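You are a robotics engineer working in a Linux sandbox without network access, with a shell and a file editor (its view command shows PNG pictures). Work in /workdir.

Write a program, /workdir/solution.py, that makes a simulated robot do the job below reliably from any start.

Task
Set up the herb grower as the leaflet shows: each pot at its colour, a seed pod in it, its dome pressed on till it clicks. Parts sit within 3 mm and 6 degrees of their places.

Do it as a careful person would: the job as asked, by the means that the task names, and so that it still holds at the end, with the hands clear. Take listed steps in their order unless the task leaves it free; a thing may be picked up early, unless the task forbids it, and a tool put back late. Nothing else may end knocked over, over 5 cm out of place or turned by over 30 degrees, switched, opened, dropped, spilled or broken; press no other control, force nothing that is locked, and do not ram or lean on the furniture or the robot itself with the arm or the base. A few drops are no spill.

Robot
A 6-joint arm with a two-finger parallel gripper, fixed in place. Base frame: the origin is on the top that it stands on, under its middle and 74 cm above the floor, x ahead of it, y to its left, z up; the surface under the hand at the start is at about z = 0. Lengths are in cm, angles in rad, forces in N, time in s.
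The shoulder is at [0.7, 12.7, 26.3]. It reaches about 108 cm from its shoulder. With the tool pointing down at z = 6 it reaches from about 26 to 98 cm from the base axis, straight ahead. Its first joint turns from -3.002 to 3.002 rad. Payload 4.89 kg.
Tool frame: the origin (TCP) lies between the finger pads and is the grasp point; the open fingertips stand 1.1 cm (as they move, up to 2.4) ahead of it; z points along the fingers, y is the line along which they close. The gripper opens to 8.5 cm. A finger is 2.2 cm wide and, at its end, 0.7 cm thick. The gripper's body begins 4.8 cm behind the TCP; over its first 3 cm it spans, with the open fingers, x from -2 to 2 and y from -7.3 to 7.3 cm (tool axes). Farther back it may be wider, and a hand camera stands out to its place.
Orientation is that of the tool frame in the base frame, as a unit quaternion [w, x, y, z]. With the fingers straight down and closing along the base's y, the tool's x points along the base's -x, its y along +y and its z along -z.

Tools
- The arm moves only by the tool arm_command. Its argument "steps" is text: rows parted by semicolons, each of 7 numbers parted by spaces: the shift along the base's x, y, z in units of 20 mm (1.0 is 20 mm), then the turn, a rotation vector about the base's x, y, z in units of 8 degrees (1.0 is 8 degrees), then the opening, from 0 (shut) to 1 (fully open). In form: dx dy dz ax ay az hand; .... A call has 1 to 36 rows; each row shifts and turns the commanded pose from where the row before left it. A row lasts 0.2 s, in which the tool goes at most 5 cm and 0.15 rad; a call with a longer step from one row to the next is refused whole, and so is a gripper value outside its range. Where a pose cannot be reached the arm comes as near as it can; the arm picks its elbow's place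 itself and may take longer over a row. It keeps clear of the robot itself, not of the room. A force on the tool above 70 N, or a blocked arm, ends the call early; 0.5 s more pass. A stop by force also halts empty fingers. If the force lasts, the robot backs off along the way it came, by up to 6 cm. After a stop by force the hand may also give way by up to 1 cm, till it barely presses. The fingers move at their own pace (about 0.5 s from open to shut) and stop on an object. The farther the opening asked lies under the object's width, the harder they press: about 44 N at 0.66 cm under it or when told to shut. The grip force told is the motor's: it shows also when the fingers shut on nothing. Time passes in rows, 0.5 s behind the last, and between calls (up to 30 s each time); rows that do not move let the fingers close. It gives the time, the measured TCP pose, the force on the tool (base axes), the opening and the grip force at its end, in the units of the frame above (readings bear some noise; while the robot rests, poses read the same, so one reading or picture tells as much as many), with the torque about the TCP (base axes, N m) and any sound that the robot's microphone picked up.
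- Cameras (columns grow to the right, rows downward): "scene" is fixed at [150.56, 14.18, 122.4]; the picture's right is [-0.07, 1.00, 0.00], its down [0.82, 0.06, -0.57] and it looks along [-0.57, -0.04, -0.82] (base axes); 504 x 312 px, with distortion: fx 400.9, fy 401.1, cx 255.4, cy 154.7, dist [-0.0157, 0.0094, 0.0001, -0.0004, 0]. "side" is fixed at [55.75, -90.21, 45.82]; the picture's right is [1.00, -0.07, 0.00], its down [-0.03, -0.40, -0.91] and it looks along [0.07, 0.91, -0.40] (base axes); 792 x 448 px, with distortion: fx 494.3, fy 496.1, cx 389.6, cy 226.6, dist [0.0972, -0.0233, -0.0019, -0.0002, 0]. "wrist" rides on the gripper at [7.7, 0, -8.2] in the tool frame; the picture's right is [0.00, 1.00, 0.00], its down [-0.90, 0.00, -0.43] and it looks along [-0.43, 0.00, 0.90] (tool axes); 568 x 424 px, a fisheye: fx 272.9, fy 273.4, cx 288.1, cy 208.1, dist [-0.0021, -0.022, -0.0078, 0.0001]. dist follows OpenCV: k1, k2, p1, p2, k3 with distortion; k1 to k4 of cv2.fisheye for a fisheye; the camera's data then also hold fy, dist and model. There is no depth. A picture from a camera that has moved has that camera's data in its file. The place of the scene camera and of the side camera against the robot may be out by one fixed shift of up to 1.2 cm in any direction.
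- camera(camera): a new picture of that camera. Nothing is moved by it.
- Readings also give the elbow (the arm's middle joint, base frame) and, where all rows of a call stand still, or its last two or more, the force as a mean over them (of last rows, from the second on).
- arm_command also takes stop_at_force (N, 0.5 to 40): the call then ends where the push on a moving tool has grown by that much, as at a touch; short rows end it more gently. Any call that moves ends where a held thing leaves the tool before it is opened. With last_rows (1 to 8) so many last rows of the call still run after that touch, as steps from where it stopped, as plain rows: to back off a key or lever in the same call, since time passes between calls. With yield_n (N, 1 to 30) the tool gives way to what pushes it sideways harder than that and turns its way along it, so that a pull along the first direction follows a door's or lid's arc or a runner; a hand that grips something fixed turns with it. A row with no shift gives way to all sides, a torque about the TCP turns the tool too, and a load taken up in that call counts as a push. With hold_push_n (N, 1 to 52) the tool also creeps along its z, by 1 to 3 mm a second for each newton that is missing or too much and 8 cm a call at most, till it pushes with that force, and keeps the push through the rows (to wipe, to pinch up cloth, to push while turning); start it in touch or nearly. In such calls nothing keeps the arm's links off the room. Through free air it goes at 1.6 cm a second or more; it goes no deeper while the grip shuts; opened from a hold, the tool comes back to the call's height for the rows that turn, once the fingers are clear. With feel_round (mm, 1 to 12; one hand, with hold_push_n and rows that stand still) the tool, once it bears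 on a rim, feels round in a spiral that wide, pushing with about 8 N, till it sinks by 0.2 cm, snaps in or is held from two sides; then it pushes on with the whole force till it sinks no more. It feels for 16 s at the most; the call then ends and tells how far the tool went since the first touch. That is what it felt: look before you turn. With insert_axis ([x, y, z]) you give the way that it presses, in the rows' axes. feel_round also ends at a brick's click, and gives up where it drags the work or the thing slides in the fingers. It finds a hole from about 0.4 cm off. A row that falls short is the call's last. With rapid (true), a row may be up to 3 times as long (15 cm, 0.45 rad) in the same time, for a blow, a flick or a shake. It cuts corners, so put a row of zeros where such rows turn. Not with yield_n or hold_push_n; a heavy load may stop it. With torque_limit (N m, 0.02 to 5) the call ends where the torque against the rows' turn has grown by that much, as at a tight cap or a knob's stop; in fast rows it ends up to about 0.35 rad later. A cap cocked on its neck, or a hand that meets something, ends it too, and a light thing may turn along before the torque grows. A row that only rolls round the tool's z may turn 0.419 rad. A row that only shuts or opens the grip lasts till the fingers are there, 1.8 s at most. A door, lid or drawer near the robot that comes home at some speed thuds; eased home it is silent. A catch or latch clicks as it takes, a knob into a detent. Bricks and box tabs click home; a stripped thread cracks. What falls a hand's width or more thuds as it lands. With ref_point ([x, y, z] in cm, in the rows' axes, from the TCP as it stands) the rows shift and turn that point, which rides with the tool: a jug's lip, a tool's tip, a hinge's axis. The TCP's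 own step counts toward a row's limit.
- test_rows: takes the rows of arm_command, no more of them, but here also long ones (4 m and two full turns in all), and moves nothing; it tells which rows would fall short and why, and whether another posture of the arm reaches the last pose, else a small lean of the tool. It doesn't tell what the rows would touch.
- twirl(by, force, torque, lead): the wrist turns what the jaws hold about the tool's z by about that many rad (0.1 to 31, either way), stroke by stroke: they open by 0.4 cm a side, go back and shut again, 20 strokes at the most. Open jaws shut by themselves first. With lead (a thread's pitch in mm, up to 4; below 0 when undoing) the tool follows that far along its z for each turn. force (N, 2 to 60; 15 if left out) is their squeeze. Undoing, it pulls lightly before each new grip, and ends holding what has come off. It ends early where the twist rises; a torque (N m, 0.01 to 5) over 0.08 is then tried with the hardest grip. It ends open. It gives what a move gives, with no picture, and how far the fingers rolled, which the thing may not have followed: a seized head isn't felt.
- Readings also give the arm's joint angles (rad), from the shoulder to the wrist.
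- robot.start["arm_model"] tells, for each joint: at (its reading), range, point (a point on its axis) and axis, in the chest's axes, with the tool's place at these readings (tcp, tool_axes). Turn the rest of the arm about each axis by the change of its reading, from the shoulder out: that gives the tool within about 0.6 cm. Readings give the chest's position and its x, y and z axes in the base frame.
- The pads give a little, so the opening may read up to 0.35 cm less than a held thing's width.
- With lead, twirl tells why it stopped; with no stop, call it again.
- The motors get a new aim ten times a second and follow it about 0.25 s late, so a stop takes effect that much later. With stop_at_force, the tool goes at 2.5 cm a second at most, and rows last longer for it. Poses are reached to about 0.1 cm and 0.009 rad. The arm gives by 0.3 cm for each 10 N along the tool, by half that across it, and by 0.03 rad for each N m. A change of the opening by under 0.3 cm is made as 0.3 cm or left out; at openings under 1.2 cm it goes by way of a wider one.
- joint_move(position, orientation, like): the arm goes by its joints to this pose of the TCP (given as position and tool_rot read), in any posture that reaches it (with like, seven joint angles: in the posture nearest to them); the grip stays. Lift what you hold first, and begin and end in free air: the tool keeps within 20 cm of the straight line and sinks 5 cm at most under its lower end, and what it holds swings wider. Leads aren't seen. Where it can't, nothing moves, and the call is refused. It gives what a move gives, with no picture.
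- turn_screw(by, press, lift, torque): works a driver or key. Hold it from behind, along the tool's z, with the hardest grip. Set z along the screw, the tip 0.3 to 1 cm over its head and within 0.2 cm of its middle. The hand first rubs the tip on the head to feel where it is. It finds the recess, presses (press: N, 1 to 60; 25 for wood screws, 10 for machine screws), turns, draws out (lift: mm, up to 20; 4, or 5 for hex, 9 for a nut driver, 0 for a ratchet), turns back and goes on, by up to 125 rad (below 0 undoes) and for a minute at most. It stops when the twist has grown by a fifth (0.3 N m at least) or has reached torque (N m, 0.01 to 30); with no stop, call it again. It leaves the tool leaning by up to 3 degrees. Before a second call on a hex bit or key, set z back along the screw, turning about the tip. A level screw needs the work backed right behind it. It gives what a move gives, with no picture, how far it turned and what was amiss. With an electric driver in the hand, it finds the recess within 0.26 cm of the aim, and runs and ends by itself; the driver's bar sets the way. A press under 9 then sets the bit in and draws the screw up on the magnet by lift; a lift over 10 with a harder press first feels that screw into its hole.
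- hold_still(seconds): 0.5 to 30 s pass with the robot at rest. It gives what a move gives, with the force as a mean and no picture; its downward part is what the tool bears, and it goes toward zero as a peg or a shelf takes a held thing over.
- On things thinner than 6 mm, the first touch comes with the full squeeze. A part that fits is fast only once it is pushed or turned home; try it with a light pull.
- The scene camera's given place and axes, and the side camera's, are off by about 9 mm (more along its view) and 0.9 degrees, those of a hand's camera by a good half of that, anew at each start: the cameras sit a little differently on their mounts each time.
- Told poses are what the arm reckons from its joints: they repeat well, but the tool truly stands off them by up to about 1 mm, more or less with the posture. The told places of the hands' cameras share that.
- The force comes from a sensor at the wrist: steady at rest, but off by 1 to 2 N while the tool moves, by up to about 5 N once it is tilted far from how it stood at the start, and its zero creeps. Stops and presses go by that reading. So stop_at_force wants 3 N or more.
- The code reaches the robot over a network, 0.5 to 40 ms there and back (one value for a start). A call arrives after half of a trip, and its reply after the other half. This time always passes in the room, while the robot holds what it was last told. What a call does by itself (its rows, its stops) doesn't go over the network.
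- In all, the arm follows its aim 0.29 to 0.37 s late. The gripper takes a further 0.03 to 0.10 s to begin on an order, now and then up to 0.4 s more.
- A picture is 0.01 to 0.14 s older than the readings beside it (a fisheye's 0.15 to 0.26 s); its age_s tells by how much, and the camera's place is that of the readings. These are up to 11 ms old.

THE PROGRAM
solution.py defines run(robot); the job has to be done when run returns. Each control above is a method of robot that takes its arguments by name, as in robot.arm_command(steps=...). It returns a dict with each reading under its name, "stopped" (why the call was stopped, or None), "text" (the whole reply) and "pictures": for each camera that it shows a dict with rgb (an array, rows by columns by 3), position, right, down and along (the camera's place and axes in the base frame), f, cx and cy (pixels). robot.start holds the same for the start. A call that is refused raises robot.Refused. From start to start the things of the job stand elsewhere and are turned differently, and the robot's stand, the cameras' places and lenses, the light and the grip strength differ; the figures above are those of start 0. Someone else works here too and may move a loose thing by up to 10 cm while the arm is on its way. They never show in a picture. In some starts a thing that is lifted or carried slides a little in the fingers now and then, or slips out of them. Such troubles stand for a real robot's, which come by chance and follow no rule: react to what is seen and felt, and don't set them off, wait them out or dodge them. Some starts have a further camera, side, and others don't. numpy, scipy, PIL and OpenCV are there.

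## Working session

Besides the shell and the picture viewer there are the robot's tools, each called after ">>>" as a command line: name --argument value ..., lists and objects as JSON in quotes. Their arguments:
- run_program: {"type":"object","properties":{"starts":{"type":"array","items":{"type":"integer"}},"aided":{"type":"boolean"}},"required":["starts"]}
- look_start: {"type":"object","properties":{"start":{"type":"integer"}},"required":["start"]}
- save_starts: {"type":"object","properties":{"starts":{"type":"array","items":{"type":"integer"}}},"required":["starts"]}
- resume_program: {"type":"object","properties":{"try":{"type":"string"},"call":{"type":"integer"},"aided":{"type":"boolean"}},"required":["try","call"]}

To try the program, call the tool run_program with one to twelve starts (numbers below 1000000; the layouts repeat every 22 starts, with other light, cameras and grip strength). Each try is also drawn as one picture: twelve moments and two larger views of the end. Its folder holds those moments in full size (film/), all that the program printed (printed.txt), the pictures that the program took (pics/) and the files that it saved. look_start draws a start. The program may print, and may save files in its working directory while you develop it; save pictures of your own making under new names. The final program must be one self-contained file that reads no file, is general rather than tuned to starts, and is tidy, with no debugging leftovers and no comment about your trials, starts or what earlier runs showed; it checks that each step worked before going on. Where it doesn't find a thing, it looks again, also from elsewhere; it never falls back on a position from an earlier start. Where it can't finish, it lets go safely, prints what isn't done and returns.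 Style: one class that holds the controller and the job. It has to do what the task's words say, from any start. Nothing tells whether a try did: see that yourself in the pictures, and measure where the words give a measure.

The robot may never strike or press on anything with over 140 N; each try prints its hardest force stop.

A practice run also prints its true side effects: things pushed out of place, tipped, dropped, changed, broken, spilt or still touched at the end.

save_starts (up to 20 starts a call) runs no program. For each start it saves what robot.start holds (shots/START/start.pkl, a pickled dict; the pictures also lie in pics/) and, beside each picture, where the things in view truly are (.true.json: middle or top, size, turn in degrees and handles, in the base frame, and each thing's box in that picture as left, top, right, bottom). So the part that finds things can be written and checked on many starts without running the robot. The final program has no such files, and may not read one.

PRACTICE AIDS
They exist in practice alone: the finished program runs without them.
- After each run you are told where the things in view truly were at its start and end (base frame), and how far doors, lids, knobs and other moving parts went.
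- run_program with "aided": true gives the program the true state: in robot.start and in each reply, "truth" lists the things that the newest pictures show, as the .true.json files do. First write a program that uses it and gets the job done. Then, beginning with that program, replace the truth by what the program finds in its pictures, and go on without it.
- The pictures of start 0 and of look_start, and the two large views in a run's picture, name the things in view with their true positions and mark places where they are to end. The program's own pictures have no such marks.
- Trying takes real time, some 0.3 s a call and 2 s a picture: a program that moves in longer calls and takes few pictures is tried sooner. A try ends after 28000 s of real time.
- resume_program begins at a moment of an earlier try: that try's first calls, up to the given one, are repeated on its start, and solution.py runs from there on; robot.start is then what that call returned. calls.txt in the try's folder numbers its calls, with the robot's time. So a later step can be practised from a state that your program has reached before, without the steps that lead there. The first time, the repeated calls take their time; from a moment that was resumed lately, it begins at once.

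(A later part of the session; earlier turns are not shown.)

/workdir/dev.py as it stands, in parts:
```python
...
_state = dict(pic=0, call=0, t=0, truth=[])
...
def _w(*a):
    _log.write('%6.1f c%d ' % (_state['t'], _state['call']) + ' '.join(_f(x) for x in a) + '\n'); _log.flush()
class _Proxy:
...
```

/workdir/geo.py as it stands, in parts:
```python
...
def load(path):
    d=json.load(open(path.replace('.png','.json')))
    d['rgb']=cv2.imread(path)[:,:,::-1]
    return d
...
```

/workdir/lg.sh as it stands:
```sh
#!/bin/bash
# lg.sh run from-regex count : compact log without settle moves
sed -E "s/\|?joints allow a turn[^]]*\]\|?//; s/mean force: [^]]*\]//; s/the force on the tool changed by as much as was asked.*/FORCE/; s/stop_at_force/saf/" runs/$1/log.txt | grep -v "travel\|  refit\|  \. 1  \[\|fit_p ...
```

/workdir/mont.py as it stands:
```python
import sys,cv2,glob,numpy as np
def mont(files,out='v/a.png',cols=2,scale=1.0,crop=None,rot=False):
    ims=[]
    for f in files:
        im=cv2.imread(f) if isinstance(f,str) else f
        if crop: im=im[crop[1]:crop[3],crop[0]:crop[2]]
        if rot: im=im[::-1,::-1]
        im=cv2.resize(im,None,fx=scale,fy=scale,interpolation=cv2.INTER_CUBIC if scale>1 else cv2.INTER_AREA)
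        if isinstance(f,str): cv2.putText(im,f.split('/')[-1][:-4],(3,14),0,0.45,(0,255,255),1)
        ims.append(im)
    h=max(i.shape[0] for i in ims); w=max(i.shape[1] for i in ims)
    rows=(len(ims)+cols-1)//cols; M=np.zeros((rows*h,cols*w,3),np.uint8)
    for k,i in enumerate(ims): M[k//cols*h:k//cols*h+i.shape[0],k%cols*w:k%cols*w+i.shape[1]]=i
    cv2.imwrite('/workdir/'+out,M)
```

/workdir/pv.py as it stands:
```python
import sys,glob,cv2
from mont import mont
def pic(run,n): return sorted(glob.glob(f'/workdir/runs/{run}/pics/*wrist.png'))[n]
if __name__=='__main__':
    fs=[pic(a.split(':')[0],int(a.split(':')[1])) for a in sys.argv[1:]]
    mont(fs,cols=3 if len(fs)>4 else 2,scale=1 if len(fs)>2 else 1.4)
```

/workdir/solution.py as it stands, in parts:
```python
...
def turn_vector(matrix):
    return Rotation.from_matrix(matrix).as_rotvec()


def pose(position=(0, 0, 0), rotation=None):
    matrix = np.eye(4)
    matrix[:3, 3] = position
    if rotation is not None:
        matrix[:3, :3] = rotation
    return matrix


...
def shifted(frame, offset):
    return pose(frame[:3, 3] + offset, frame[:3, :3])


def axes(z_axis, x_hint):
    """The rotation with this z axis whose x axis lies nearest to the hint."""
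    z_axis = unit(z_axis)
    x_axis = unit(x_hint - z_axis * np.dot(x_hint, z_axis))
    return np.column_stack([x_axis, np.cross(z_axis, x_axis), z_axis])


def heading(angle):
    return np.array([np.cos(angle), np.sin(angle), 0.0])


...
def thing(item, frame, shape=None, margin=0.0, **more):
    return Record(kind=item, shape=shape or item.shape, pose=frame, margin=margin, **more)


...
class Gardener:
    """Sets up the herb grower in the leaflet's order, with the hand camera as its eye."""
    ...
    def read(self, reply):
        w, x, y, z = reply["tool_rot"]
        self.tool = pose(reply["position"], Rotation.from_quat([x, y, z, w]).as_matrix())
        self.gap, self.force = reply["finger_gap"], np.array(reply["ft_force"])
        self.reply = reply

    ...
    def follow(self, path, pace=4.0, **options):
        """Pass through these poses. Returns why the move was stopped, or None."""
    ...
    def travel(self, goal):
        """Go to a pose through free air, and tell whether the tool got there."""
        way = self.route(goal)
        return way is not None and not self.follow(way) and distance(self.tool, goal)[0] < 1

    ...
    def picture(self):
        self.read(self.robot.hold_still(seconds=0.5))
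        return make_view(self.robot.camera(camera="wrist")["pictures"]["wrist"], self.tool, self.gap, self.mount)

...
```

View /workdir/start0/pics/000_scene.png

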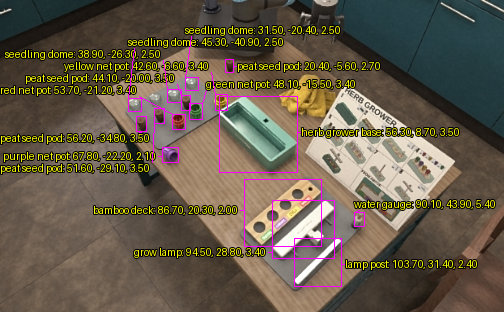

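```bash
cd /workdir && ls runs runs/011_start3 && ./lg.sh 011_start3 'fit_part post' 70; echo ======; ./lg.sh 011_start14 'fit_part post' 60
```

```text
runs:
003_start2
004_start2
005_start2
006_start2
007_start2
008_start0
009_start0
009_start1
009_start10
009_start2
009_start3
009_start4
009_start5
009_start6
009_start7
009_start8
009_start9
010_start11
010_start12
010_start13
010_start14
010_start15
010_start16
010_start17
010_start18
010_start19
010_start20
010_start21
011_start14
011_start2
011_start3
011_start8

runs/011_start3:
calls.txt
film
film.png
log.txt
pics
printed.txt
shots.pkl
solution.py
 649.4 c477 >> fit_part post base<49.79 2.12 0.08 tilt0.2 yaw147.9> (0.00,4.60,4) 3
 649.4 c477    plan post<104.47 18.51 2.32 tilt90.0 yaw49.8> <47.34 -1.80 4.04 tilt0.2 yaw147.9> -> (plan(c0.39 lean65 <90.69 29.68 3.89 tilt154.9 yaw139.8>),plan(c0.48 lean55 <90.49 29.85 3
 654.4 c478     . 18  [88.24 31.39 10.18] F [0.30 2.70 1.70] gap 3.56 0.10 
 655.4 c480    track post<104.67 18.43 2.35 tilt90.6 yaw33.4> (pic84) -> True TRUE[96.7, 24.9, 2.4] y51.0 t90 err[0.23 -0.14 -0.16]
 656.7 c481     . 3  [89.81 30.38 6.46] F [0.30 2.80 1.20] gap 3.56 0.00 
 657.7 c483    track post<104.84 18.29 2.29 tilt90.9 yaw23.2> (pic84,pic85) -> True TRUE[96.7, 24.9, 2.4] y51.0 t90 err[0.41 -0.27 -0.26]
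 659.9 c484     . 7 {'saf': 5} [91.14 29.53 3.57] F [0.10 2.90 1.10] gap 3.56 0.10 
 664.8 c489     . 2  [91.18 29.51 3.66] F [0.50 2.70 1.60] gap 2.77 38.50 
 666.3 c490     . 4  [91.08 29.45 6.79] F [0.00 2.40 0.30] gap 1.58 29.30 
 672.3 c491     . 26  [48.68 -2.58 25.95] F [-0.40 -1.60 -1.50] gap 1.58 29.10 
 673.3 c493    track_held pic86 -> True TRUE[47.1, -1.6, 18.7] y59.0 t179 err[0.10 -0.02 -0.50] in_hand<-15.36 -0.00 9.06 tilt114.8 yaw179.5>
 678.1 c499    track_held pic87 -> True TRUE[47.3, -1.9, 17.6] y59.0 t179 err[0.12 -0.02 -0.50] in_hand<-15.35 0.01 9.10 tilt114.8 yaw179.2>
 687.5 c504     . 25 {'saf': 6} [48.81 -2.85 19.27] F [1.90 -2.80 28.50] gap 1.58 29.60 
 687.5 c504   note left -1.02 None
 691.3 c505     . 15 {'saf': 20} [48.88 -2.84 17.75] F [1.50 -4.80 28.40] gap 1.58 29.50 
 691.3 c505   note left -2.54
 693.9 c506     . 2  [48.89 -2.85 17.73] F [-0.40 -1.50 -1.60] gap 2.27 0.10 
 695.4 c507     . 4  [48.74 -2.74 21.86] F [-0.70 -1.30 -1.90] gap 2.27 0.00 
 696.4 c509   note seated fit0.07/0.3<47.35 -2.04 3.69 tilt2.2 yaw-32.4> <47.33 -2.07 3.70 tilt1.0 yaw-32.4>
 696.4 c509 >> fit_part lamp post<47.33 -2.07 3.70 tilt1.0 yaw-32.4> (0,-3.10,17) 3
 696.4 c509    plan lamp<87.67 21.65 1.62 tilt0.7 yaw-39.3> <45.60 -4.57 19.56 tilt1.0 yaw-32.4> -> (plan(c-1.64 lean0 <89.60 24.03 4.94 tilt179.3 yaw-129.3>),plan(c-1.17 lean-12 <89.46 23.8
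 701.7 c510     . 22  [89.44 24.01 12.02] F [0.30 0.40 0.90] gap 4.79 0.10 heard: thud
 702.7 c512    track lamp<87.44 21.34 1.65 tilt0.2 yaw-37.3> (pic89) -> True TRUE[87.4, 21.4, 3.4] y-37.0 t0 err[0.07 -0.02 0.05]
 704.1 c513     . 3  [89.34 23.77 7.90] F [0.20 0.50 0.60] gap 4.79 0.00 
 705.1 c515    track lamp<87.45 21.34 1.66 tilt0.0 yaw-37.3> (pic89,pic90) -> True TRUE[87.4, 21.4, 3.4] y-37.0 t0 err[0.08 -0.01 0.06]
 707.1 c516     . 6 {'saf': 5} [89.31 23.80 4.86] F [0.30 0.50 1.00] gap 4.79 0.10 
 712.3 c521     . 2  [89.33 23.81 4.92] F [-0.20 0.60 0.40] gap 2.81 33.40 
 713.8 c522     . 4  [89.31 23.81 7.88] F [-0.40 0.30 -1.00] gap 2.81 33.70 
 719.6 c523     . 25  [47.26 -1.74 27.19] F [0.20 0.40 0.10] gap 2.81 33.30 
 720.6 c525    track_held pic91 -> True TRUE[45.6, -4.4, 25.7] y-32.0 t1 err[0.04 0.03 0.11] in_hand<3.11 -0.00 3.17 tilt179.3 yaw-89.9>
 725.4 c531    track_held pic92 -> True TRUE[45.7, -4.3, 24.7] y-32.0 t1 err[-0.00 0.00 0.08] in_hand<3.07 -0.01 3.20 tilt179.3 yaw-90.0>
 734.9 c536     . 25 {'saf': 6} [47.28 -1.78 21.63] F [0.20 -0.10 -0.80] gap 2.81 33.50 
 734.9 c536   note left -0.94 None
 738.6 c537     . 15 {'saf': 20} [47.30 -1.76 20.11] F [0.30 0.00 -0.70] gap 2.81 34.10 
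 738.6 c537   note left -2.46
 739.9 c538     . 2  [47.30 -1.76 20.11] F [0.10 0.00 0.80] gap 3.49 0.10 
 741.4 c539     . 4  [47.24 -1.76 25.09] F [0.20 0.30 0.30] gap 3.49 0.00 
 742.4 c541   note seated fit0.14/0.9<45.52 -4.40 19.88 tilt1.0 yaw-32.5> <45.60 -4.57 19.56 tilt1.0 yaw-32.4>
======
 610.5 c474 >> fit_part post base<47.88 -1.89 0.05 tilt0.0 yaw40.0> (0.00,4.60,4) 3
 610.5 c474    plan post<102.53 10.25 2.19 tilt90.0 yaw38.3> <44.90 1.61 4.03 tilt0.0 yaw40.0> -> (plan(c0.55 lean65 <91.18 23.88 3.75 tilt154.9 yaw128.7>),plan(c0.64 lean55 <91.02 24.08 3.6
 614.9 c475     . 15  [89.15 26.07 10.11] F [0.30 1.00 1.40] gap 3.60 0.00 
 615.9 c477    track post<102.77 10.06 2.14 tilt90.6 yaw22.1> (pic84) -> True TRUE[96.2, 18.0, 2.4] y40.0 t90 err[0.22 -0.22 -0.36]
 617.2 c478     . 3  [90.54 24.63 6.21] F [0.00 0.80 1.50] gap 3.60 0.20 
 618.2 c480    track post<102.96 9.84 2.07 tilt90.8 yaw16.9> (pic84,pic85) -> True TRUE[96.2, 18.0, 2.4] y40.0 t90 err[0.40 -0.44 -0.47]
 620.4 c481     . 7 {'saf': 5} [91.67 23.49 3.43] F [-0.30 -0.20 1.50] gap 3.60 0.10 
 624.9 c486     . 2  [91.64 23.49 3.45] F [-0.70 0.40 2.30] gap 2.79 38.10 
 626.3 c487     . 4  [91.64 23.54 6.58] F [0.00 0.20 1.60] gap 1.61 27.40 
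 631.8 c488     . 24  [45.92 0.42 26.01] F [-1.20 -0.70 0.70] gap 1.61 27.60 
 632.8 c490    track_held pic86 -> True TRUE[44.6, 1.9, 18.9] y41.0 t179 err[0.06 -0.06 -0.79] in_hand<-15.47 0.03 9.12 tilt114.0 yaw179.8>
 637.3 c496    track_held pic87 -> True TRUE[44.8, 1.3, 18.1] y40.0 t178 err[0.03 0.04 -0.79] in_hand<-15.45 0.03 9.16 tilt114.0 yaw179.9>
 642.2 c501     . 25 {'saf': 6} [46.12 -0.30 24.11] F [0.00 -0.70 1.10] gap 1.61 27.50 stopped in row 4: FORCE
 642.2 c501   note left 3.16 stopped in row 4: FORCE
 659.4 c502     . 3 {'hold_push_n': 12, 'feel_round': 3, 'insert_axis': [0, 0, -1]} [45.90 -0.15 24.07] F [1.20 -1.50 8.30] gap 1.61 26.80 the tool went since the first touch: [-0.24, 0.18, 
 659.4 c502   note left 3.12
 661.5 c503     . 15 {'saf': 20} [45.85 -0.14 23.94] F [-0.90 -0.60 0.40] gap 1.61 27.40 stopped in row 8: FORCE
 661.5 c503   note left 2.99
 662.7 c504     . 2  [45.85 -0.15 23.95] F [-0.30 -0.70 0.30] gap 2.29 0.10 
 664.2 c505     . 4  [45.87 -0.15 28.96] F [-0.60 -0.90 0.40] gap 2.29 0.10 
 665.2 c507   note seated fit0.09/0.8<44.93 1.39 3.90 tilt1.2 yaw-47.7> <44.89 1.35 3.87 tilt0.6 yaw-47.7>
 665.2 c507 >> fit_part lamp post<44.89 1.35 3.87 tilt0.6 yaw-47.7> (0,-3.10,17) 3
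 665.2 c507    plan lamp<86.63 16.59 1.54 tilt0.1 yaw-50.4> <42.35 -0.65 20.19 tilt0.6 yaw-47.7> -> (plan(c-2.15 lean0 <89.02 18.56 4.82 tilt179.9 yaw-140.4>),plan(c-1.76 lean-12 <88.85 18.4
 670.0 c508     . 19  [89.01 18.63 11.84] F [0.10 -0.70 1.00] gap 4.80 0.00 
 671.0 c510    track lamp<86.17 16.08 1.54 tilt0.6 yaw-50.1> (pic89) -> True TRUE[86.3, 16.1, 3.4] y-50.0 t0 err[-0.08 0.03 -0.06]
 672.3 c511     . 3  [88.58 18.08 7.81] F [-0.30 -0.20 1.20] gap 4.80 0.10 
 673.4 c513    track lamp<86.18 16.09 1.56 tilt0.5 yaw-50.1> (pic89,pic90) -> True TRUE[86.3, 16.1, 3.4] y-50.0 t0 err[-0.06 0.04 -0.04]
 675.3 c514     . 6 {'saf': 5} [88.60 18.09 4.85] F [-0.50 -0.60 0.40] gap 4.80 0.00 
 679.8 c519     . 2  [88.59 18.08 4.74] F [-0.10 -0.20 0.60] gap 2.79 32.70 
 681.2 c520     . 4  [88.56 18.10 7.79] F [0.00 -0.70 -1.30] gap 2.79 32.40 
 686.4 c521     . 22  [44.65 1.18 27.78] F [-0.40 0.30 0.10] gap 2.79 32.90 
 687.4 c523    track_held pic91 -> True TRUE[42.3, -0.7, 26.3] y-50.0 t0 err[-0.03 -0.01 0.12] in_hand<3.11 0.09 3.21 tilt179.8 yaw-89.8>
 689.4 c526    track_held pic92 -> True TRUE[42.4, -0.8, 25.3] y-50.0 t0 err[-0.02 0.07 0.12] in_hand<3.10 0.10 3.19 tilt179.5 yaw-89.8>
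 698.8 c531     . 26 {'saf': 6} [44.85 1.24 22.17] F [0.30 -0.80 0.20] gap 2.79 32.80 
 698.8 c531   note left -1.01 None
 702.4 c532     . 15 {'saf': 20} [44.79 1.17 20.72] F [-0.10 -0.50 -0.10] gap 2.79 32.70 
 702.4 c532   note left -2.46
 703.6 c533     . 2  [44.80 1.17 20.71] F [-0.10 -0.40 1.30] gap 3.44 0.10 heard: thud
 705.0 c534     . 4  [44.80 1.19 25.74] F [-0.50 -0.10 1.10] gap 3.47 0.10 
 706.0 c536   note seated fit0.07/1.0<42.60 -0.70 20.43 tilt0.5 yaw-48.1> <42.35 -0.65 20.19 tilt0.6 yaw-47.7>
```

```bash
cd /workdir && ./lg.sh 011_start2 'fit_part dome' 200 1 170 | grep -v "track\|plan" | tail -62; cat runs/011_start2/calls.txt | sed -n '1,3p;500,503p' | cut -c1-200; python3 -c "
import pickle
s=pickle.load(open('runs/011_start2/shots.pkl','rb'))
for t in s[-1]['truth']: print(t)
"
```

```text
 523.1 c410   note left -0.07
 524.3 c411     . 2  [46.22 -1.53 10.33] F [0.10 -0.10 -0.30] gap 5.24 0.00 
 525.7 c412     . 4  [46.15 -1.55 15.40] F [0.20 0.30 -1.00] gap 5.24 0.10 
 526.8 c414   note seated fit0.62/1.0<46.18 -1.53 7.42 tilt1.3 yaw-0.0> <46.14 -1.55 7.33 tilt0.2 yaw-0.0>
 526.8 c414 >> fit_part dome yellow pot<50.39 2.69 3.48 tilt0.2 yaw-0.0> (0,0,3.86) 1.70
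 530.6 c415     . 13  [27.81 -34.47 10.48] F [0.00 0.30 0.40] gap 6.31 0.10 
 532.9 c418     . 3  [27.80 -34.82 6.54] F [0.10 0.10 0.30] gap 6.31 0.00 
 536.0 c421     . 7 {'saf': 5} [27.84 -34.93 3.55] F [0.10 -0.10 0.30] gap 6.31 0.10 
 540.4 c426     . 2  [27.82 -34.91 3.56] F [0.60 0.10 0.50] gap 4.48 14.20 
 541.8 c427     . 4  [27.80 -34.88 6.51] F [1.10 0.20 -0.50] gap 4.48 14.70 
 546.3 c428     . 19  [50.31 2.65 13.59] F [0.50 0.30 0.00] gap 4.48 14.10 
 558.1 c441     . 23 {'saf': 6} [50.30 2.65 11.41] F [0.30 0.10 -0.10] gap 4.63 22.70 stopped in row 10: FORCE
 558.1 c441   note left 1.17 stopped in row 10: FORCE
 561.7 c442     . 15 {'saf': 20} [50.37 2.63 10.23] F [1.00 1.00 7.00] gap 4.63 22.20 
 561.7 c442   note left -0.01
 563.4 c443     . 2  [50.38 2.63 10.24] F [0.50 0.00 -0.40] gap 5.28 0.10 
 564.8 c444     . 4  [50.32 2.65 14.94] F [0.60 -0.10 -0.50] gap 5.28 0.00 
 565.8 c446   note seated fit0.65/1.0<50.34 2.68 7.38 tilt1.4 yaw-0.1> <50.35 2.69 7.33 tilt0.2 yaw-0.1>
 565.8 c446 >> fit_part dome red pot<54.60 6.92 3.48 tilt0.2 yaw-0.1> (0,0,3.86) 1.70
 569.9 c447     . 14  [34.16 -37.86 10.66] F [0.20 0.30 0.60] gap 6.36 0.10 
 572.1 c450     . 3  [34.27 -38.02 6.54] F [0.40 0.50 0.10] gap 6.36 0.10 
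 575.0 c453     . 6 {'saf': 5} [34.35 -38.08 3.92] F [0.40 0.10 -0.40] gap 6.36 0.00 
 580.0 c458     . 2  [34.27 -38.09 3.95] F [0.90 -0.30 0.50] gap 4.56 19.70 
 581.4 c459     . 4  [34.28 -38.08 6.96] F [0.40 -0.10 -1.00] gap 4.56 20.10 
 585.9 c460     . 19  [54.55 6.94 13.56] F [0.40 0.30 0.30] gap 4.68 23.40 
 598.1 c473     . 22 {'saf': 6} [54.77 6.89 10.54] F [0.40 0.30 1.00] gap 4.76 28.00 stopped in row 14: FORCE
 598.1 c473   note left 0.18 stopped in row 14: FORCE
 600.8 c474     . 15 {'saf': 20} [54.79 6.91 10.39] F [0.30 0.30 0.60] gap 4.80 28.00 stopped in row 11: FORCE
 600.8 c474   note left 0.03
 602.0 c475     . 2  [54.66 6.85 10.40] F [0.80 0.40 0.00] gap 5.28 0.00 
 603.4 c476     . 4  [54.64 6.89 15.44] F [0.40 -0.30 -0.60] gap 5.28 0.10 
 604.5 c478   note seated fit0.62/1.0<54.67 6.91 7.48 tilt1.2 yaw-0.3> <54.58 6.91 7.31 tilt0.2 yaw-0.3>
 604.5 c478 >> fit_part post base<48.85 2.15 0.03 tilt0.2 yaw45.2> (0.00,4.60,4) 3
 608.9 c479     . 15  [88.42 32.15 10.28] F [0.70 -0.60 0.80] gap 3.56 0.10 
 611.2 c482     . 3  [89.83 30.92 6.60] F [-0.10 -1.30 0.60] gap 3.56 0.00 
 614.3 c485     . 7 {'saf': 5} [91.20 29.92 3.51] F [0.40 -0.50 1.00] gap 3.56 0.10 
 618.7 c490     . 2  [91.18 29.93 3.68] F [0.10 -1.70 -0.20] gap 2.76 43.90 
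 620.1 c491     . 4  [91.20 29.93 6.66] F [0.70 -0.80 -0.80] gap 1.60 32.20 
 625.4 c492     . 23  [46.62 4.26 26.13] F [-0.20 1.70 -1.80] gap 1.60 31.30 
 638.3 c505     . 26 {'saf': 6} [47.05 3.72 21.48] F [-0.30 2.20 -1.00] gap 1.60 31.20 stopped in row 18: FORCE
 638.3 c505   note left 0.12 stopped in row 18: FORCE
 640.5 c506     . 15 {'saf': 20} [47.01 3.73 21.34] F [-0.80 2.30 -1.10] gap 1.60 32.30 stopped in row 8: FORCE
 640.5 c506   note left -0.02
 641.7 c507     . 2  [47.13 3.68 21.32] F [-0.70 1.20 -1.10] gap 2.28 0.10 
 643.1 c508     . 4  [47.09 3.69 26.37] F [0.10 1.20 -1.70] gap 2.28 0.10 
 644.1 c510   note seated fit0.70/0.9<45.70 5.33 4.02 tilt0.3 yaw-46.6> <45.70 5.42 3.85 tilt1.2 yaw-46.7>
 644.1 c510 >> fit_part lamp post<45.70 5.42 3.85 tilt1.2 yaw-46.7> (0,-3.10,17) 3
 649.2 c511     . 17  [89.15 24.54 11.89] F [0.70 0.00 0.10] gap 4.80 0.10 
 652.4 c514     . 3  [89.15 24.42 7.88] F [0.70 0.00 0.30] gap 4.80 0.00 
 655.5 c517     . 7 {'saf': 5} [89.16 24.48 4.91] F [0.80 0.00 0.70] gap 4.80 0.10 
 660.1 c522     . 2  [89.18 24.47 4.90] F [-0.20 0.40 0.10] gap 2.80 37.50 
 661.5 c523     . 4  [89.14 24.46 7.86] F [0.20 0.40 -1.80] gap 2.80 38.00 
 667.0 c524     . 24  [45.82 4.99 28.29] F [0.10 0.20 -0.70] gap 2.80 38.20 
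 677.7 c537     . 25 {'saf': 6} [45.87 5.01 26.84] F [-0.10 0.10 1.10] gap 2.80 37.90 stopped in row 7: FORCE
 677.7 c537   note left 2.96 stopped in row 7: FORCE
 694.9 c538     . 3 {'hold_push_n': 12, 'feel_round': 3, 'insert_axis': [0, 0, -1]} [45.80 5.12 26.85] F [0.30 -0.40 7.30] gap 2.80 37.20 the tool went since the first to
 694.9 c538   note left 2.97
 697.4 c539     . 15 {'saf': 20} [45.79 5.07 26.86] F [0.20 -0.30 0.60] gap 2.80 38.20 stopped in row 10: FORCE
 697.4 c539   note left 2.98
 698.6 c540     . 2  [45.80 5.08 26.86] F [0.40 -0.30 -0.50] gap 3.44 0.00 
 700.0 c541     . 4  [45.75 5.06 31.85] F [0.60 -0.20 -0.80] gap 3.44 0.10 
 701.0 c543   note seated fit0.17/1.0<43.73 3.24 20.78 tilt1.8 yaw-47.0> <43.82 2.96 20.56 tilt1.2 yaw-46.7>
1 1.1 s arm_command
2 5.1 s arm_command
3 6.1 s hold_still
500 630.8 s camera
501 631.8 s arm_command
502 632.5 s arm_command
503 633.4 s arm_command
{'name': 'herb grower base', 'centre': [48.8, 2.1, 3.5], 'size': [30.0, 13.0, 7.0], 'yaw': 45.0, 'tilt': 0, 'foot_top_z': [0.0, 7.0]}
{'name': 'bamboo deck', 'centre': [49.7, 1.1, 6.6], 'size': [28.2, 8.2, 0.8], 'yaw': 45.0, 'tilt': 0, 'foot_top_z': [6.2, 7.0]}
{'name': 'water gauge', 'centre': [58.9, 9.1, 6.6], 'size': [2.2, 2.2, 9.2], 'yaw': -149.0, 'tilt': 0, 'foot_top_z': [2.0, 11.2]}
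{'name': 'green net pot', 'centre': [41.8, -5.8, 6.0], 'size': [4.7, 4.7, 5.2], 'yaw': -80.0, 'tilt': 0, 'foot_top_z': [3.4, 8.6]}
{'name': 'peat seed pod', 'centre': [46.1, -1.8, 6.5], 'size': [3.3, 3.3, 5.4], 'yaw': 111.0, 'tilt': 0, 'foot_top_z': [3.8, 9.2]}
{'name': 'purple net pot', 'centre': [46.0, -1.7, 6.0], 'size': [4.7, 4.7, 5.2], 'yaw': -132.0, 'tilt': 0, 'foot_top_z': [3.4, 8.6]}
{'name': 'peat seed pod', 'centre': [54.7, 6.9, 6.5], 'size': [3.3, 3.3, 5.4], 'yaw': 1.0, 'tilt': 0, 'foot_top_z': [3.8, 9.2]}
{'name': 'yellow net pot', 'centre': [50.1, 2.7, 6.0], 'size': [4.7, 4.7, 5.2], 'yaw': -156.0, 'tilt': 0, 'foot_top_z': [3.4, 8.6]}
{'name': 'peat seed pod', 'centre': [41.9, -5.9, 6.5], 'size': [3.3, 3.3, 5.4], 'yaw': 107.0, 'tilt': 0, 'foot_top_z': [3.8, 9.2]}
{'name': 'red net pot', 'centre': [54.5, 6.9, 6.0], 'size': [4.7, 4.7, 5.2], 'yaw': -154.0, 'tilt': 0, 'foot_top_z': [3.4, 8.6]}
{'name': 'peat seed pod', 'centre': [50.2, 2.7, 6.5], 'size': [3.3, 3.3, 5.4], 'yaw': -88.0, 'tilt': 0, 'foot_top_z': [3.8, 9.2]}
{'name': 'lamp post', 'centre': [45.6, 5.4, 13.5], 'size': [1.6, 1.6, 20.0], 'yaw': 45.0, 'tilt': 180, 'foot_top_z': [3.5, 23.5]}
{'name': 'grow lamp', 'centre': [25.1, -0.9, 1.2], 'size': [25.0, 8.9, 3.6], 'yaw': -137.0, 'tilt': 161, 'foot_top_z': [-2.0, 4.3]}
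{'name': 'seedling dome', 'centre': [50.2, 2.7, 9.1], 'size': [4.7, 4.7, 3.4], 'yaw': -61.0, 'tilt': 0, 'foot_top_z': [7.4, 10.8]}
{'name': 'seedling dome', 'centre': [46.1, -1.7, 9.1], 'size': [4.7, 4.7, 3.4], 'yaw': 176.0, 'tilt': 0, 'foot_top_z': [7.4, 10.8]}
{'name': 'seedling dome', 'centre': [41.8, -5.8, 9.1], 'size': [4.7, 4.7, 3.4], 'yaw': -121.0, 'tilt': 0, 'foot_top_z': [7.4, 10.8]}
```

```bash
cd /workdir && cat > mkexp.py <<'EOF'
"""mkexp.py RUN CALL experiment.py : solution.py for resume_program; the experiment defines exp(g, truth)"""
import sys,pickle,base64,glob,zlib,re,numpy as np
run,call,exp=sys.argv[1],int(sys.argv[2]),sys.argv[3]
n=int(run.split('start')[1])
st=pickle.load(open(f'shots/{n}/start.pkl','rb'))
st={k:v for k,v in st.items() if k not in('truth','text')}
w=dict(st['pictures']['wrist']); w['rgb']=np.zeros_like(w['rgb']); st['pictures']={'wrist':w}
shot=[s for s in pickle.load(open(f'runs/{run}/shots.pkl','rb')) if s['call']<=call][-1]
blob=base64.b64encode(zlib.compress(pickle.dumps((st,shot['mount'],shot['things'],shot['truth'])))).decode()
src=''.join(open(f).read() for f in sorted(glob.glob('src/*.py')))+open('dev.py').read()+open(exp).read()+f'''
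def run(robot):
    import base64,zlib
    st,mount,things,truth=pickle.loads(zlib.decompress(base64.b64decode("{blob}")))
    p=_Proxy(robot); now=p.start; p.start=st
    g=Gardener(p); g.mount=mount; g.read(now if 'position' in now else p.hold_still(seconds=0.5)); g.opening=g.gap
    g.things=[thing(g.kinds[n],P,margin=1.0*(n=='leaflet')) for n,P in things if n!='heap']; g.base=g.things[0]; g.built=[g.base]
    try: exp(g,truth)
    except Exception: _w(traceback.format_exc()); print(traceback.format_exc()[-400:])
'''
open('solution.py','w').write(src)
EOF
cat > x1.py <<'EOF'
def exp(g,truth):
    g.follow([shifted(g.tool,6*Z)])
    g.opening=0.0
    down=axes(-Z,heading(np.radians(45+90+180)))
    for c in [(41.8,-5.8),(46.1,-1.7),(50.2,2.7),(54.55,6.9)]:
        goal=pose((*c,10.8+2.45+1),down)
        _w('dome',c,g.travel(goal))
        for f in (4,10,16,22,28,34,40):
            g.follow([shifted(g.tool,-2*Z)],0.2,stop_at_force=f)
            g.picture()
            _w(f,[ (t['centre'],t['tilt']) for t in _state['truth'] if t['name'].startswith('seedl')])
            if f>4 and 'snap' in g.reply['text']: break
        g.follow([g.tool]*10,hold_push_n=50)
        g.follow([shifted(g.tool,3*Z)])
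    goal=pose((45.6,5.4,23.5+2.45+1),axes(-Z,heading(np.radians(45+180))))
    _w('post',g.travel(goal))
    for f in (4,20,40):
        g.follow([shifted(g.tool,-2*Z)],0.2,stop_at_force=f)
    g.follow([g.tool]*10,hold_push_n=50)
    g.follow([shifted(g.tool,3*Z)])
    g.picture()
    _w([ (t['centre'],t['tilt']) for t in _state['truth'] if t['name'].startswith('lamp')])
EOF
python3 mkexp.py 011_start2 510 x1.py && python3 -m py_compile solution.py
```

```text
(no output)
```

>>> resume_program --try "011_start2" --call 510 --aided true

```text
start 2: the program ran to its end; ended at 766 s after 105 calls; force stops 0; side effects: none; picture: runs/012_start2/film.png
truly, at the start (base frame, cm): herb grower base middle [48.8, 2.1, 3.5], turned 45.0 degrees; bamboo deck middle [79.1, 14.1, 2.0], turned 136.0 degrees; water gauge middle [83.0, 37.7, 5.4], turned -134.0 degrees; green net pot middle [40.2, -20.4, 3.4], turned -125.0 degrees; peat seed pod middle [35.5, -26.7, 3.5], turned 65.0 degrees; purple net pot middle [62.5, -17.6, 2.6], turned -116.0 degrees; peat seed pod middle [51.1, -40.4, 3.5], turned -44.0 degrees; yellow net pot middle [36.1, -14.1, 3.4], turned -172.0 degrees; peat seed pod middle [28.9, -20.7, 3.5], turned 61.0 degrees; red net pot middle [44.6, -29.9, 3.4], turned 130.0 degrees; peat seed pod middle [39.6, -34.4, 3.5], turned -135.0 degrees; lamp post middle [96.3, 24.9, 2.4], turned 46.0 degrees; grow lamp middle [87.1, 22.4, 3.4], turned -44.0 degrees; seedling dome middle [27.9, -34.6, 2.5], turned -135.0 degrees; seedling dome middle [41.8, -44.9, 2.5], turned 98.0 degrees; seedling dome middle [22.3, -28.9, 2.5], turned -135.0 degrees
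truly, at the end (base frame, cm): herb grower base middle [48.8, 2.1, 3.5], turned 45.0 degrees; bamboo deck middle [49.7, 1.1, 6.6], turned 45.0 degrees; water gauge middle [59.0, 9.1, 6.6], turned -149.0 degrees; green net pot middle [41.7, -5.8, 6.0], turned -80.0 degrees; peat seed pod middle [46.0, -1.4, 6.5], turned 113.0 degrees; purple net pot middle [46.0, -1.5, 6.0], turned -131.0 degrees; peat seed pod middle [54.7, 6.9, 6.5], turned 1.0 degrees; yellow net pot middle [50.2, 2.7, 6.0], turned -156.0 degrees; peat seed pod middle [41.9, -5.9, 6.5], turned 108.0 degrees; red net pot middle [54.5, 6.9, 6.0], turned -154.0 degrees; peat seed pod middle [50.3, 2.7, 6.5], turned -89.0 degrees; lamp post middle [45.5, 5.4, 13.5], turned 45.0 degrees; grow lamp middle [87.1, 22.2, 3.4], turned -44.0 degrees; seedling dome middle [50.2, 2.7, 9.0], turned -61.0 degrees; seedling dome middle [46.0, -1.5, 9.0], turned 175.0 degrees; seedling dome middle [41.7, -5.8, 9.0], turned -121.0 degrees
```

```bash
cd /workdir && ./lg.sh 012_start2 '.' 200 1 170 | cut -c1-150 | grep -v "c[0-9]* [0-9]* (" ; grep "c[0-9]* [0-9]* (" runs/012_start2/log.txt | cut -c1-150 | head -8
```

```text
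 645.2 c1     . 2  [47.10 3.69 32.36] F [-0.40 1.40 -0.80] gap 2.28 0.20 
 652.1 c2     . 30  [41.82 -5.81 14.21] F [0.40 0.00 0.30] gap 0.00 35.50 
 652.1 c2 dome (41.80,-5.80) True
 654.0 c3     . 10 {'saf': 4} [41.79 -5.77 13.25] F [0.80 -0.30 0.20] gap 0.00 33.70 stopped in row 7: FORCE
 656.4 c6     . 10 {'saf': 10} [41.83 -5.78 13.25] F [1.00 0.30 1.30] gap 0.00 33.60 stopped in row 4: FORCE
 658.9 c9     . 10 {'saf': 16} [41.84 -5.82 13.24] F [0.00 0.60 3.00] gap 0.00 34.00 stopped in row 5: FORCE
 661.7 c12     . 10 {'saf': 22} [41.83 -5.82 13.09] F [0.30 -0.30 1.70] gap 0.00 33.90 heard: snap|stopped in row 6: FORCE
 664.6 c15     . 10 {'saf': 28} [41.86 -5.83 13.09] F [-0.10 0.20 2.50] gap 0.00 34.10 stopped in row 7: FORCE
 667.7 c18     . 10 {'saf': 34} [41.82 -5.87 13.09] F [0.10 0.20 3.20] gap 0.00 33.60 stopped in row 8: FORCE
 671.0 c21     . 10 {'saf': 40} [41.84 -5.87 13.09] F [0.30 -0.10 4.90] gap 0.00 34.00 stopped in row 9: FORCE
 674.6 c24     . 10 {'hold_push_n': 50} [41.87 -5.89 13.08] F [-6.00 3.50 49.80] gap 0.00 34.20 
 676.8 c26     . 4  [46.16 -1.70 14.34] F [0.40 0.40 0.10] gap 0.00 35.50 
 676.8 c26 dome (46.10,-1.70) True
 679.0 c27     . 10 {'saf': 4} [46.19 -1.71 13.22] F [0.50 0.20 1.00] gap 0.00 34.20 stopped in row 8: FORCE
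 681.3 c30     . 10 {'saf': 10} [46.20 -1.72 13.22] F [0.50 -0.10 1.20] gap 0.00 33.20 stopped in row 4: FORCE
 683.8 c33     . 10 {'saf': 16} [46.22 -1.75 13.21] F [0.40 0.00 1.40] gap 0.00 33.60 stopped in row 5: FORCE
 686.5 c36     . 10 {'saf': 22} [46.17 -1.72 13.22] F [0.10 -0.30 2.50] gap 0.00 34.10 stopped in row 6: FORCE
 689.5 c39     . 10 {'saf': 28} [46.24 -1.72 13.11] F [0.80 0.60 0.20] gap 0.00 35.40 heard: snap|stopped in row 7: FORCE
 692.7 c42     . 10 {'saf': 34} [46.20 -1.76 13.10] F [0.30 0.00 1.40] gap 0.00 34.40 stopped in row 8: FORCE
 695.9 c45     . 10 {'saf': 40} [46.21 -1.73 13.10] F [1.00 -0.10 2.80] gap 0.00 34.50 stopped in row 8: FORCE
 699.6 c48     . 10 {'hold_push_n': 50} [46.25 -1.77 13.07] F [-6.80 2.10 49.20] gap 0.00 33.70 
 702.2 c50     . 6  [50.37 2.75 15.06] F [0.10 0.00 19.20] gap 0.00 35.10 
 702.2 c50 dome (50.20,2.70) True
 703.3 c51     . 10 {'saf': 4} [50.34 2.75 15.06] F [0.80 0.00 3.80] gap 0.00 35.60 stopped in row 3: FORCE
 705.6 c54     . 10 {'saf': 10} [50.34 2.72 15.10] F [0.80 0.70 4.10] gap 0.00 35.70 stopped in row 4: FORCE
 708.2 c57     . 10 {'saf': 16} [50.35 2.70 15.07] F [1.10 -0.20 4.60] gap 0.00 35.40 stopped in row 5: FORCE
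 711.1 c60     . 10 {'saf': 22} [50.38 2.71 15.06] F [1.20 0.50 6.20] gap 0.00 35.70 stopped in row 6: FORCE
 714.3 c63     . 10 {'saf': 28} [50.39 2.75 14.85] F [0.10 0.00 4.70] gap 0.00 35.80 stopped in row 8: FORCE
 717.7 c66     . 10 {'saf': 34} [50.46 2.74 14.52] F [0.80 0.60 0.10] gap 0.00 35.10 stopped in row 9: FORCE
 721.4 c69     . 10 {'saf': 40} [50.63 2.68 13.21] F [-0.10 0.00 14.90] gap 0.00 34.10 
 725.0 c72     . 10 {'hold_push_n': 50} [50.59 2.74 13.13] F [-11.30 2.80 50.30] gap 0.00 33.80 heard: snap
 727.2 c74     . 4  [54.55 6.93 14.37] F [0.70 -0.20 -0.10] gap 0.00 35.00 
 727.2 c74 dome (54.55,6.90) True
 729.2 c75     . 10 {'saf': 4} [54.57 6.89 13.21] F [0.40 0.20 0.90] gap 0.00 35.30 stopped in row 7: FORCE
 731.5 c78     . 10 {'saf': 10} [54.60 6.89 13.21] F [0.50 0.30 1.70] gap 0.00 34.00 stopped in row 4: FORCE
 734.1 c81     . 10 {'saf': 16} [54.62 6.88 13.21] F [0.70 0.30 1.60] gap 0.00 34.10 stopped in row 5: FORCE
 736.9 c84     . 10 {'saf': 22} [54.64 6.85 13.22] F [0.30 0.20 2.00] gap 0.00 34.10 stopped in row 6: FORCE
 740.0 c87     . 10 {'saf': 28} [54.58 6.84 13.09] F [0.60 -0.20 -0.30] gap 0.00 35.90 heard: snap|stopped in row 7: FORCE
 743.2 c90     . 10 {'saf': 34} [54.61 6.91 13.09] F [0.60 -0.10 2.10] gap 0.00 33.90 stopped in row 8: FORCE
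 746.5 c93     . 10 {'saf': 40} [54.61 6.92 13.11] F [0.40 0.40 3.00] gap 0.00 33.90 stopped in row 9: FORCE
 750.2 c96     . 10 {'hold_push_n': 50} [54.64 6.90 13.08] F [-8.90 2.40 49.20] gap 0.00 33.70 
 755.3 c98     . 18  [45.55 5.46 27.02] F [0.70 -0.10 -0.20] gap 0.00 35.60 
 755.3 c98 post True
 757.4 c99     . 10 {'saf': 4} [45.59 5.43 25.89] F [0.40 -0.60 0.00] gap 0.00 34.80 stopped in row 8: FORCE
 759.1 c100     . 10 {'saf': 20} [45.64 5.42 25.90] F [0.80 0.30 1.60] gap 0.00 34.10 stopped in row 6: FORCE
 761.6 c101     . 10 {'saf': 40} [45.73 5.39 25.89] F [0.80 0.00 2.80] gap 0.00 33.40 stopped in row 10: FORCE
 764.2 c102     . 10 {'hold_push_n': 50} [45.90 5.38 25.88] F [-2.20 -0.50 50.40] gap 0.00 33.60 
 766.0 c105 (((45.50,5.40,13.50),180))
 655.1 c5 4 (((50.20,2.70,9.10),0),((46.00,-1.60,9.10),0),((41.80,-5.80,9.10),0))
 657.4 c8 10 (((50.20,2.70,9.10),0),((46.00,-1.60,9.10),0),((41.80,-5.80,9.10),0))
 659.9 c11 16 (((50.20,2.70,9.10),0),((46.00,-1.60,9.10),0),((41.80,-5.80,9.10),0))
 662.7 c14 22 (((50.20,2.70,9.10),0),((46.00,-1.60,9.10),0),((41.80,-5.80,9.00),0))
 665.6 c17 28 (((50.20,2.70,9.10),0),((46.00,-1.60,9.10),0),((41.80,-5.80,9.00),0))
 668.7 c20 34 (((50.20,2.70,9.10),0),((46.00,-1.60,9.10),0),((41.70,-5.80,9.00),0))
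 672.0 c23 40 (((50.20,2.70,9.10),0),((46.00,-1.60,9.10),0),((41.70,-5.80,9.00),0))
 680.0 c29 4 (((50.20,2.70,9.10),0),((46.00,-1.60,9.10),0),((41.70,-5.80,9.00),0))
```

```bash
cd /workdir
cat truth.py; python3 - <<'EOF'
import numpy as np
from truth import truth
for i in range(22):
    T=truth(i); T=T if isinstance(T,list) else list(T.values())
    g=lambda k:[t for t in T if t['name'].startswith(k)]
    p,l,d,b=g('lamp post'),g('grow l'),g('bamboo'),g('herb')
    if not p: print(i,'no post'); continue
    p=p[0]; c=np.array(p['centre']); z=np.radians(p['yaw']-90); top=c[:2]+10*np.array([np.cos(z),np.sin(z)]); bot=2*c[:2]-top
    r=lambda v:np.hypot(v[0]-6,v[1])
    print(i,'post',p['centre'],p['yaw'],p['tilt'],'r %.0f top r %.0f bot r %.0f'%(r(c),r(top),r(bot)),'rel %.0f'%(p['yaw']-np.degrees(np.arctan2(c[1],c[0]-6))),'| lamp',l[0]['yaw'] if l else None,'r %.0f'%r(l[0]['centre']),'deck',d[0]['yaw'],'base',b[0]['centre'][:2],b[0]['yaw'])
EOF
```

```text
import json,glob,pickle,sys
import numpy as np
def truth(i):
    out=[]
    for f in glob.glob(f'/workdir/shots/{i}/pics/*.true.json'):
        for t in json.load(open(f))['things']:
            if not any(o['name']==t['name'] and np.allclose(o['centre'],t['centre'],atol=0.2) for o in out): out.append(t)
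    return sorted(out,key=lambda t:t['name'])
if __name__=='__main__':
    for i in range(0,24):
        d=pickle.load(open(f'shots/{i}/start.pkl','rb'))
        print('==',i,d['position'],d['tool_rot'],list(d['pictures']),d['pictures']['scene']['position'])
        s=''
        for t in truth(i):
            n=t['name'].split()
            n={'herb':'BASE','bamboo':'DECK','water':'GAUGE','grow':'LAMP','lamp':'POST','peat':'pod','seedling':'dome'}.get(n[0],n[0])
            s+=f"{n}({t['centre'][0]},{t['centre'][1]},{t['centre'][2]}"+(f" y{t['yaw']:.0f}" if n.isupper() or t['tilt'] else '')+(f" T{t['tilt']}" if t['tilt'] else '')+') '
        print(s)
0 post [103.7, 31.4, 2.4] 48.0 90 r 103 top r 108 bot r 98 rel 30 | lamp -42.0 r 93 deck 138.0 base [56.3, 8.7] 45.0
1 post [95.4, 15.9, 2.4] 40.0 90 r 91 top r 96 bot r 86 rel 30 | lamp -49.0 r 84 deck 130.0 base [44.7, -1.0] -41.0
2 post [96.3, 24.9, 2.4] 46.0 90 r 94 top r 99 bot r 89 rel 31 | lamp -44.0 r 84 deck 136.0 base [48.8, 2.1] 45.0
3 post [96.7, 24.9, 2.4] 51.0 90 r 94 top r 100 bot r 89 rel 36 | lamp -39.0 r 85 deck 141.0 base [49.7, 2.1] 148.0
4 post [104.9, 29.7, 2.4] 47.0 90 r 103 top r 109 bot r 99 rel 30 | lamp -41.0 r 92 deck 137.0 base [52.8, 5.8] -64.0
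5 post [98.6, 28.2, 2.4] 60.0 90 r 97 top r 104 bot r 90 rel 43 | lamp -30.0 r 87 deck 150.0 base [53.3, 4.8] 41.0
6 post [99.7, 29.5, 2.4] 43.0 90 r 98 top r 103 bot r 94 rel 26 | lamp -47.0 r 89 deck 133.0 base [58.0, 8.3] 43.0
7 post [105.5, 30.7, 2.4] 39.0 90 r 104 top r 108 bot r 101 rel 22 | lamp -51.0 r 95 deck 129.0 base [55.5, 9.0] 51.0
8 post [99.8, 25.2, 2.4] 50.0 90 r 97 top r 103 bot r 92 rel 35 | lamp -40.0 r 88 deck 140.0 base [49.7, 2.5] -51.0
9 post [105.0, 28.7, 2.4] 48.0 90 r 103 top r 109 bot r 98 rel 32 | lamp -42.0 r 93 deck 138.0 base [51.7, 12.3] -122.0
10 post [103.4, 27.0, 2.4] 50.0 90 r 101 top r 107 bot r 96 rel 35 | lamp -40.0 r 92 deck 140.0 base [52.3, 5.7] 45.0
11 post [99.2, 21.8, 2.4] 50.0 90 r 96 top r 102 bot r 90 rel 37 | lamp -40.0 r 86 deck 140.0 base [48.8, 2.1] 45.0
12 post [97.4, 21.2, 2.4] 43.0 90 r 94 top r 99 bot r 89 rel 30 | lamp -47.0 r 84 deck 133.0 base [49.0, -0.1] 42.0
13 post [100.4, 21.1, 2.4] 29.0 90 r 97 top r 100 bot r 94 rel 16 | lamp -61.0 r 88 deck 119.0 base [48.7, 0.9] 45.0
14 post [96.2, 18.0, 2.4] 40.0 90 r 92 top r 97 bot r 88 rel 29 | lamp -50.0 r 83 deck 130.0 base [47.9, -1.9] 40.0
15 post [100.5, 23.3, 2.4] 41.0 90 r 97 top r 102 bot r 93 rel 27 | lamp -49.0 r 88 deck 131.0 base [54.1, 4.8] 41.0
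16 post [93.1, 19.7, 2.4] 39.0 90 r 89 top r 94 bot r 85 rel 26 | lamp -51.0 r 80 deck 129.0 base [48.9, 3.2] -30.0
17 post [105.1, 33.7, 2.4] 51.0 90 r 105 top r 110 bot r 100 rel 32 | lamp -39.0 r 95 deck 141.0 base [56.3, 7.6] 41.0
18 post [105.3, 26.7, 2.4] 32.0 90 r 103 top r 106 bot r 100 rel 17 | lamp -58.0 r 94 deck 122.0 base [55.3, 8.9] 47.0
19 post [106.5, 31.0, 2.4] 48.0 90 r 105 top r 111 bot r 100 rel 31 | lamp -42.0 r 96 deck 138.0 base [57.7, 7.9] 50.0
20 post [102.8, 31.7, 2.4] 53.0 90 r 102 top r 108 bot r 96 rel 35 | lamp -37.0 r 92 deck 143.0 base [55.3, 8.6] 44.0
21 post [98.5, 22.8, 2.4] 44.0 90 r 95 top r 101 bot r 91 rel 30 | lamp -46.0 r 86 deck 134.0 base [50.1, 0.9] 41.0
```

```bash
cd /workdir && cat > x2.py <<'EOF'
def exp(g,truth):
    g.follow([shifted(g.tool,6*Z)])
    down=axes(-Z,heading(np.radians(45+90+180)))
    g.travel(pose((58,-5,22),down))
    def cmd(rows,label):
        p0=g.tool.copy()
        g.read(g.robot.r.arm_command(steps=';'.join('%.5f %.5f %.5f 0 0 0 0.3'%tuple(np.array(r)/2) for r in rows)))
        p1=g.tool.copy()
        g.read(g.robot.r.hold_still(seconds=0.5))
        _w(label,'%d rows'%len(rows),np.sum(rows,0)*10,'->',(p1[:3,3]-p0[:3,3])*10,'then',(g.tool[:3,3]-p1[:3,3])*10,'rot mrad',turn_vector(g.tool[:3,:3]@p0[:3,:3].T)*1000)
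    for k in range(3): cmd([(0,0,0)],'zero')
    for k in range(6): cmd([(0.03,0,0)],'x+')
    for k in range(6): cmd([(-0.03,0,0)],'x-')
    for k in range(6): cmd([(0,0.03,0)],'y+')
    for k in range(6): cmd([(0,-0.03,0)],'y-')
    for k in range(8): cmd([(0,0,-0.05)]*2,'z-')
    for k in range(3):
        cmd([(0,0,1)],'up'); cmd([(0,0,-0.1)]*10,'down')
    for k in range(3):
        cmd([(0,0,1)]+[(0,0,-0.1)]*10,'updown')
EOF
python3 mkexp.py 011_start2 510 x2.py && python3 -m py_compile solution.py; python3 pv.py 011_start2:84 011_start2:85
```

```text
(no output)
```

>>> resume_program --try "011_start2" --call 510 --aided true

```text
start 2: the program ran to its end; ended at 745 s after 90 calls; force stops 0; side effects: none; picture: runs/013_start2/film.png
truly, at the start (base frame, cm): herb grower base middle [48.8, 2.1, 3.5], turned 45.0 degrees; bamboo deck middle [79.1, 14.1, 2.0], turned 136.0 degrees; water gauge middle [83.0, 37.7, 5.4], turned -134.0 degrees; green net pot middle [40.2, -20.4, 3.4], turned -125.0 degrees; peat seed pod middle [35.5, -26.7, 3.5], turned 65.0 degrees; purple net pot middle [62.5, -17.6, 2.6], turned -116.0 degrees; peat seed pod middle [51.1, -40.4, 3.5], turned -44.0 degrees; yellow net pot middle [36.1, -14.1, 3.4], turned -172.0 degrees; peat seed pod middle [28.9, -20.7, 3.5], turned 61.0 degrees; red net pot middle [44.6, -29.9, 3.4], turned 130.0 degrees; peat seed pod middle [39.6, -34.4, 3.5], turned -135.0 degrees; lamp post middle [96.3, 24.9, 2.4], turned 46.0 degrees; grow lamp middle [87.1, 22.4, 3.4], turned -44.0 degrees; seedling dome middle [27.9, -34.6, 2.5], turned -135.0 degrees; seedling dome middle [41.8, -44.9, 2.5], turned 98.0 degrees; seedling dome middle [22.3, -28.9, 2.5],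 turned -135.0 degrees
truly, at the end (base frame, cm): herb grower base middle [48.8, 2.1, 3.5], turned 45.0 degrees; bamboo deck middle [49.7, 1.1, 6.6], turned 45.0 degrees; water gauge middle [58.9, 9.1, 6.6], turned -149.0 degrees; green net pot middle [41.8, -5.8, 6.0], turned -80.0 degrees; peat seed pod middle [46.0, -1.5, 6.5], turned 113.0 degrees; purple net pot middle [46.0, -1.6, 6.0], turned -131.0 degrees; peat seed pod middle [54.7, 6.9, 6.5], turned 1.0 degrees; yellow net pot middle [50.1, 2.7, 6.0], turned -156.0 degrees; peat seed pod middle [41.9, -5.9, 6.5], turned 107.0 degrees; red net pot middle [54.5, 6.9, 6.0], turned -154.0 degrees; peat seed pod middle [50.2, 2.7, 6.5], turned -88.0 degrees; lamp post middle [45.5, 5.4, 13.5], turned 45.0 degrees; grow lamp middle [87.1, 22.2, 3.4], turned -44.0 degrees; seedling dome middle [50.2, 2.7, 9.1], turned -61.0 degrees; seedling dome middle [46.0, -1.6, 9.1], turned 174.0 degrees; seedling dome middle [41.8, -5.8, 9.1], turned -121.0 degrees
```

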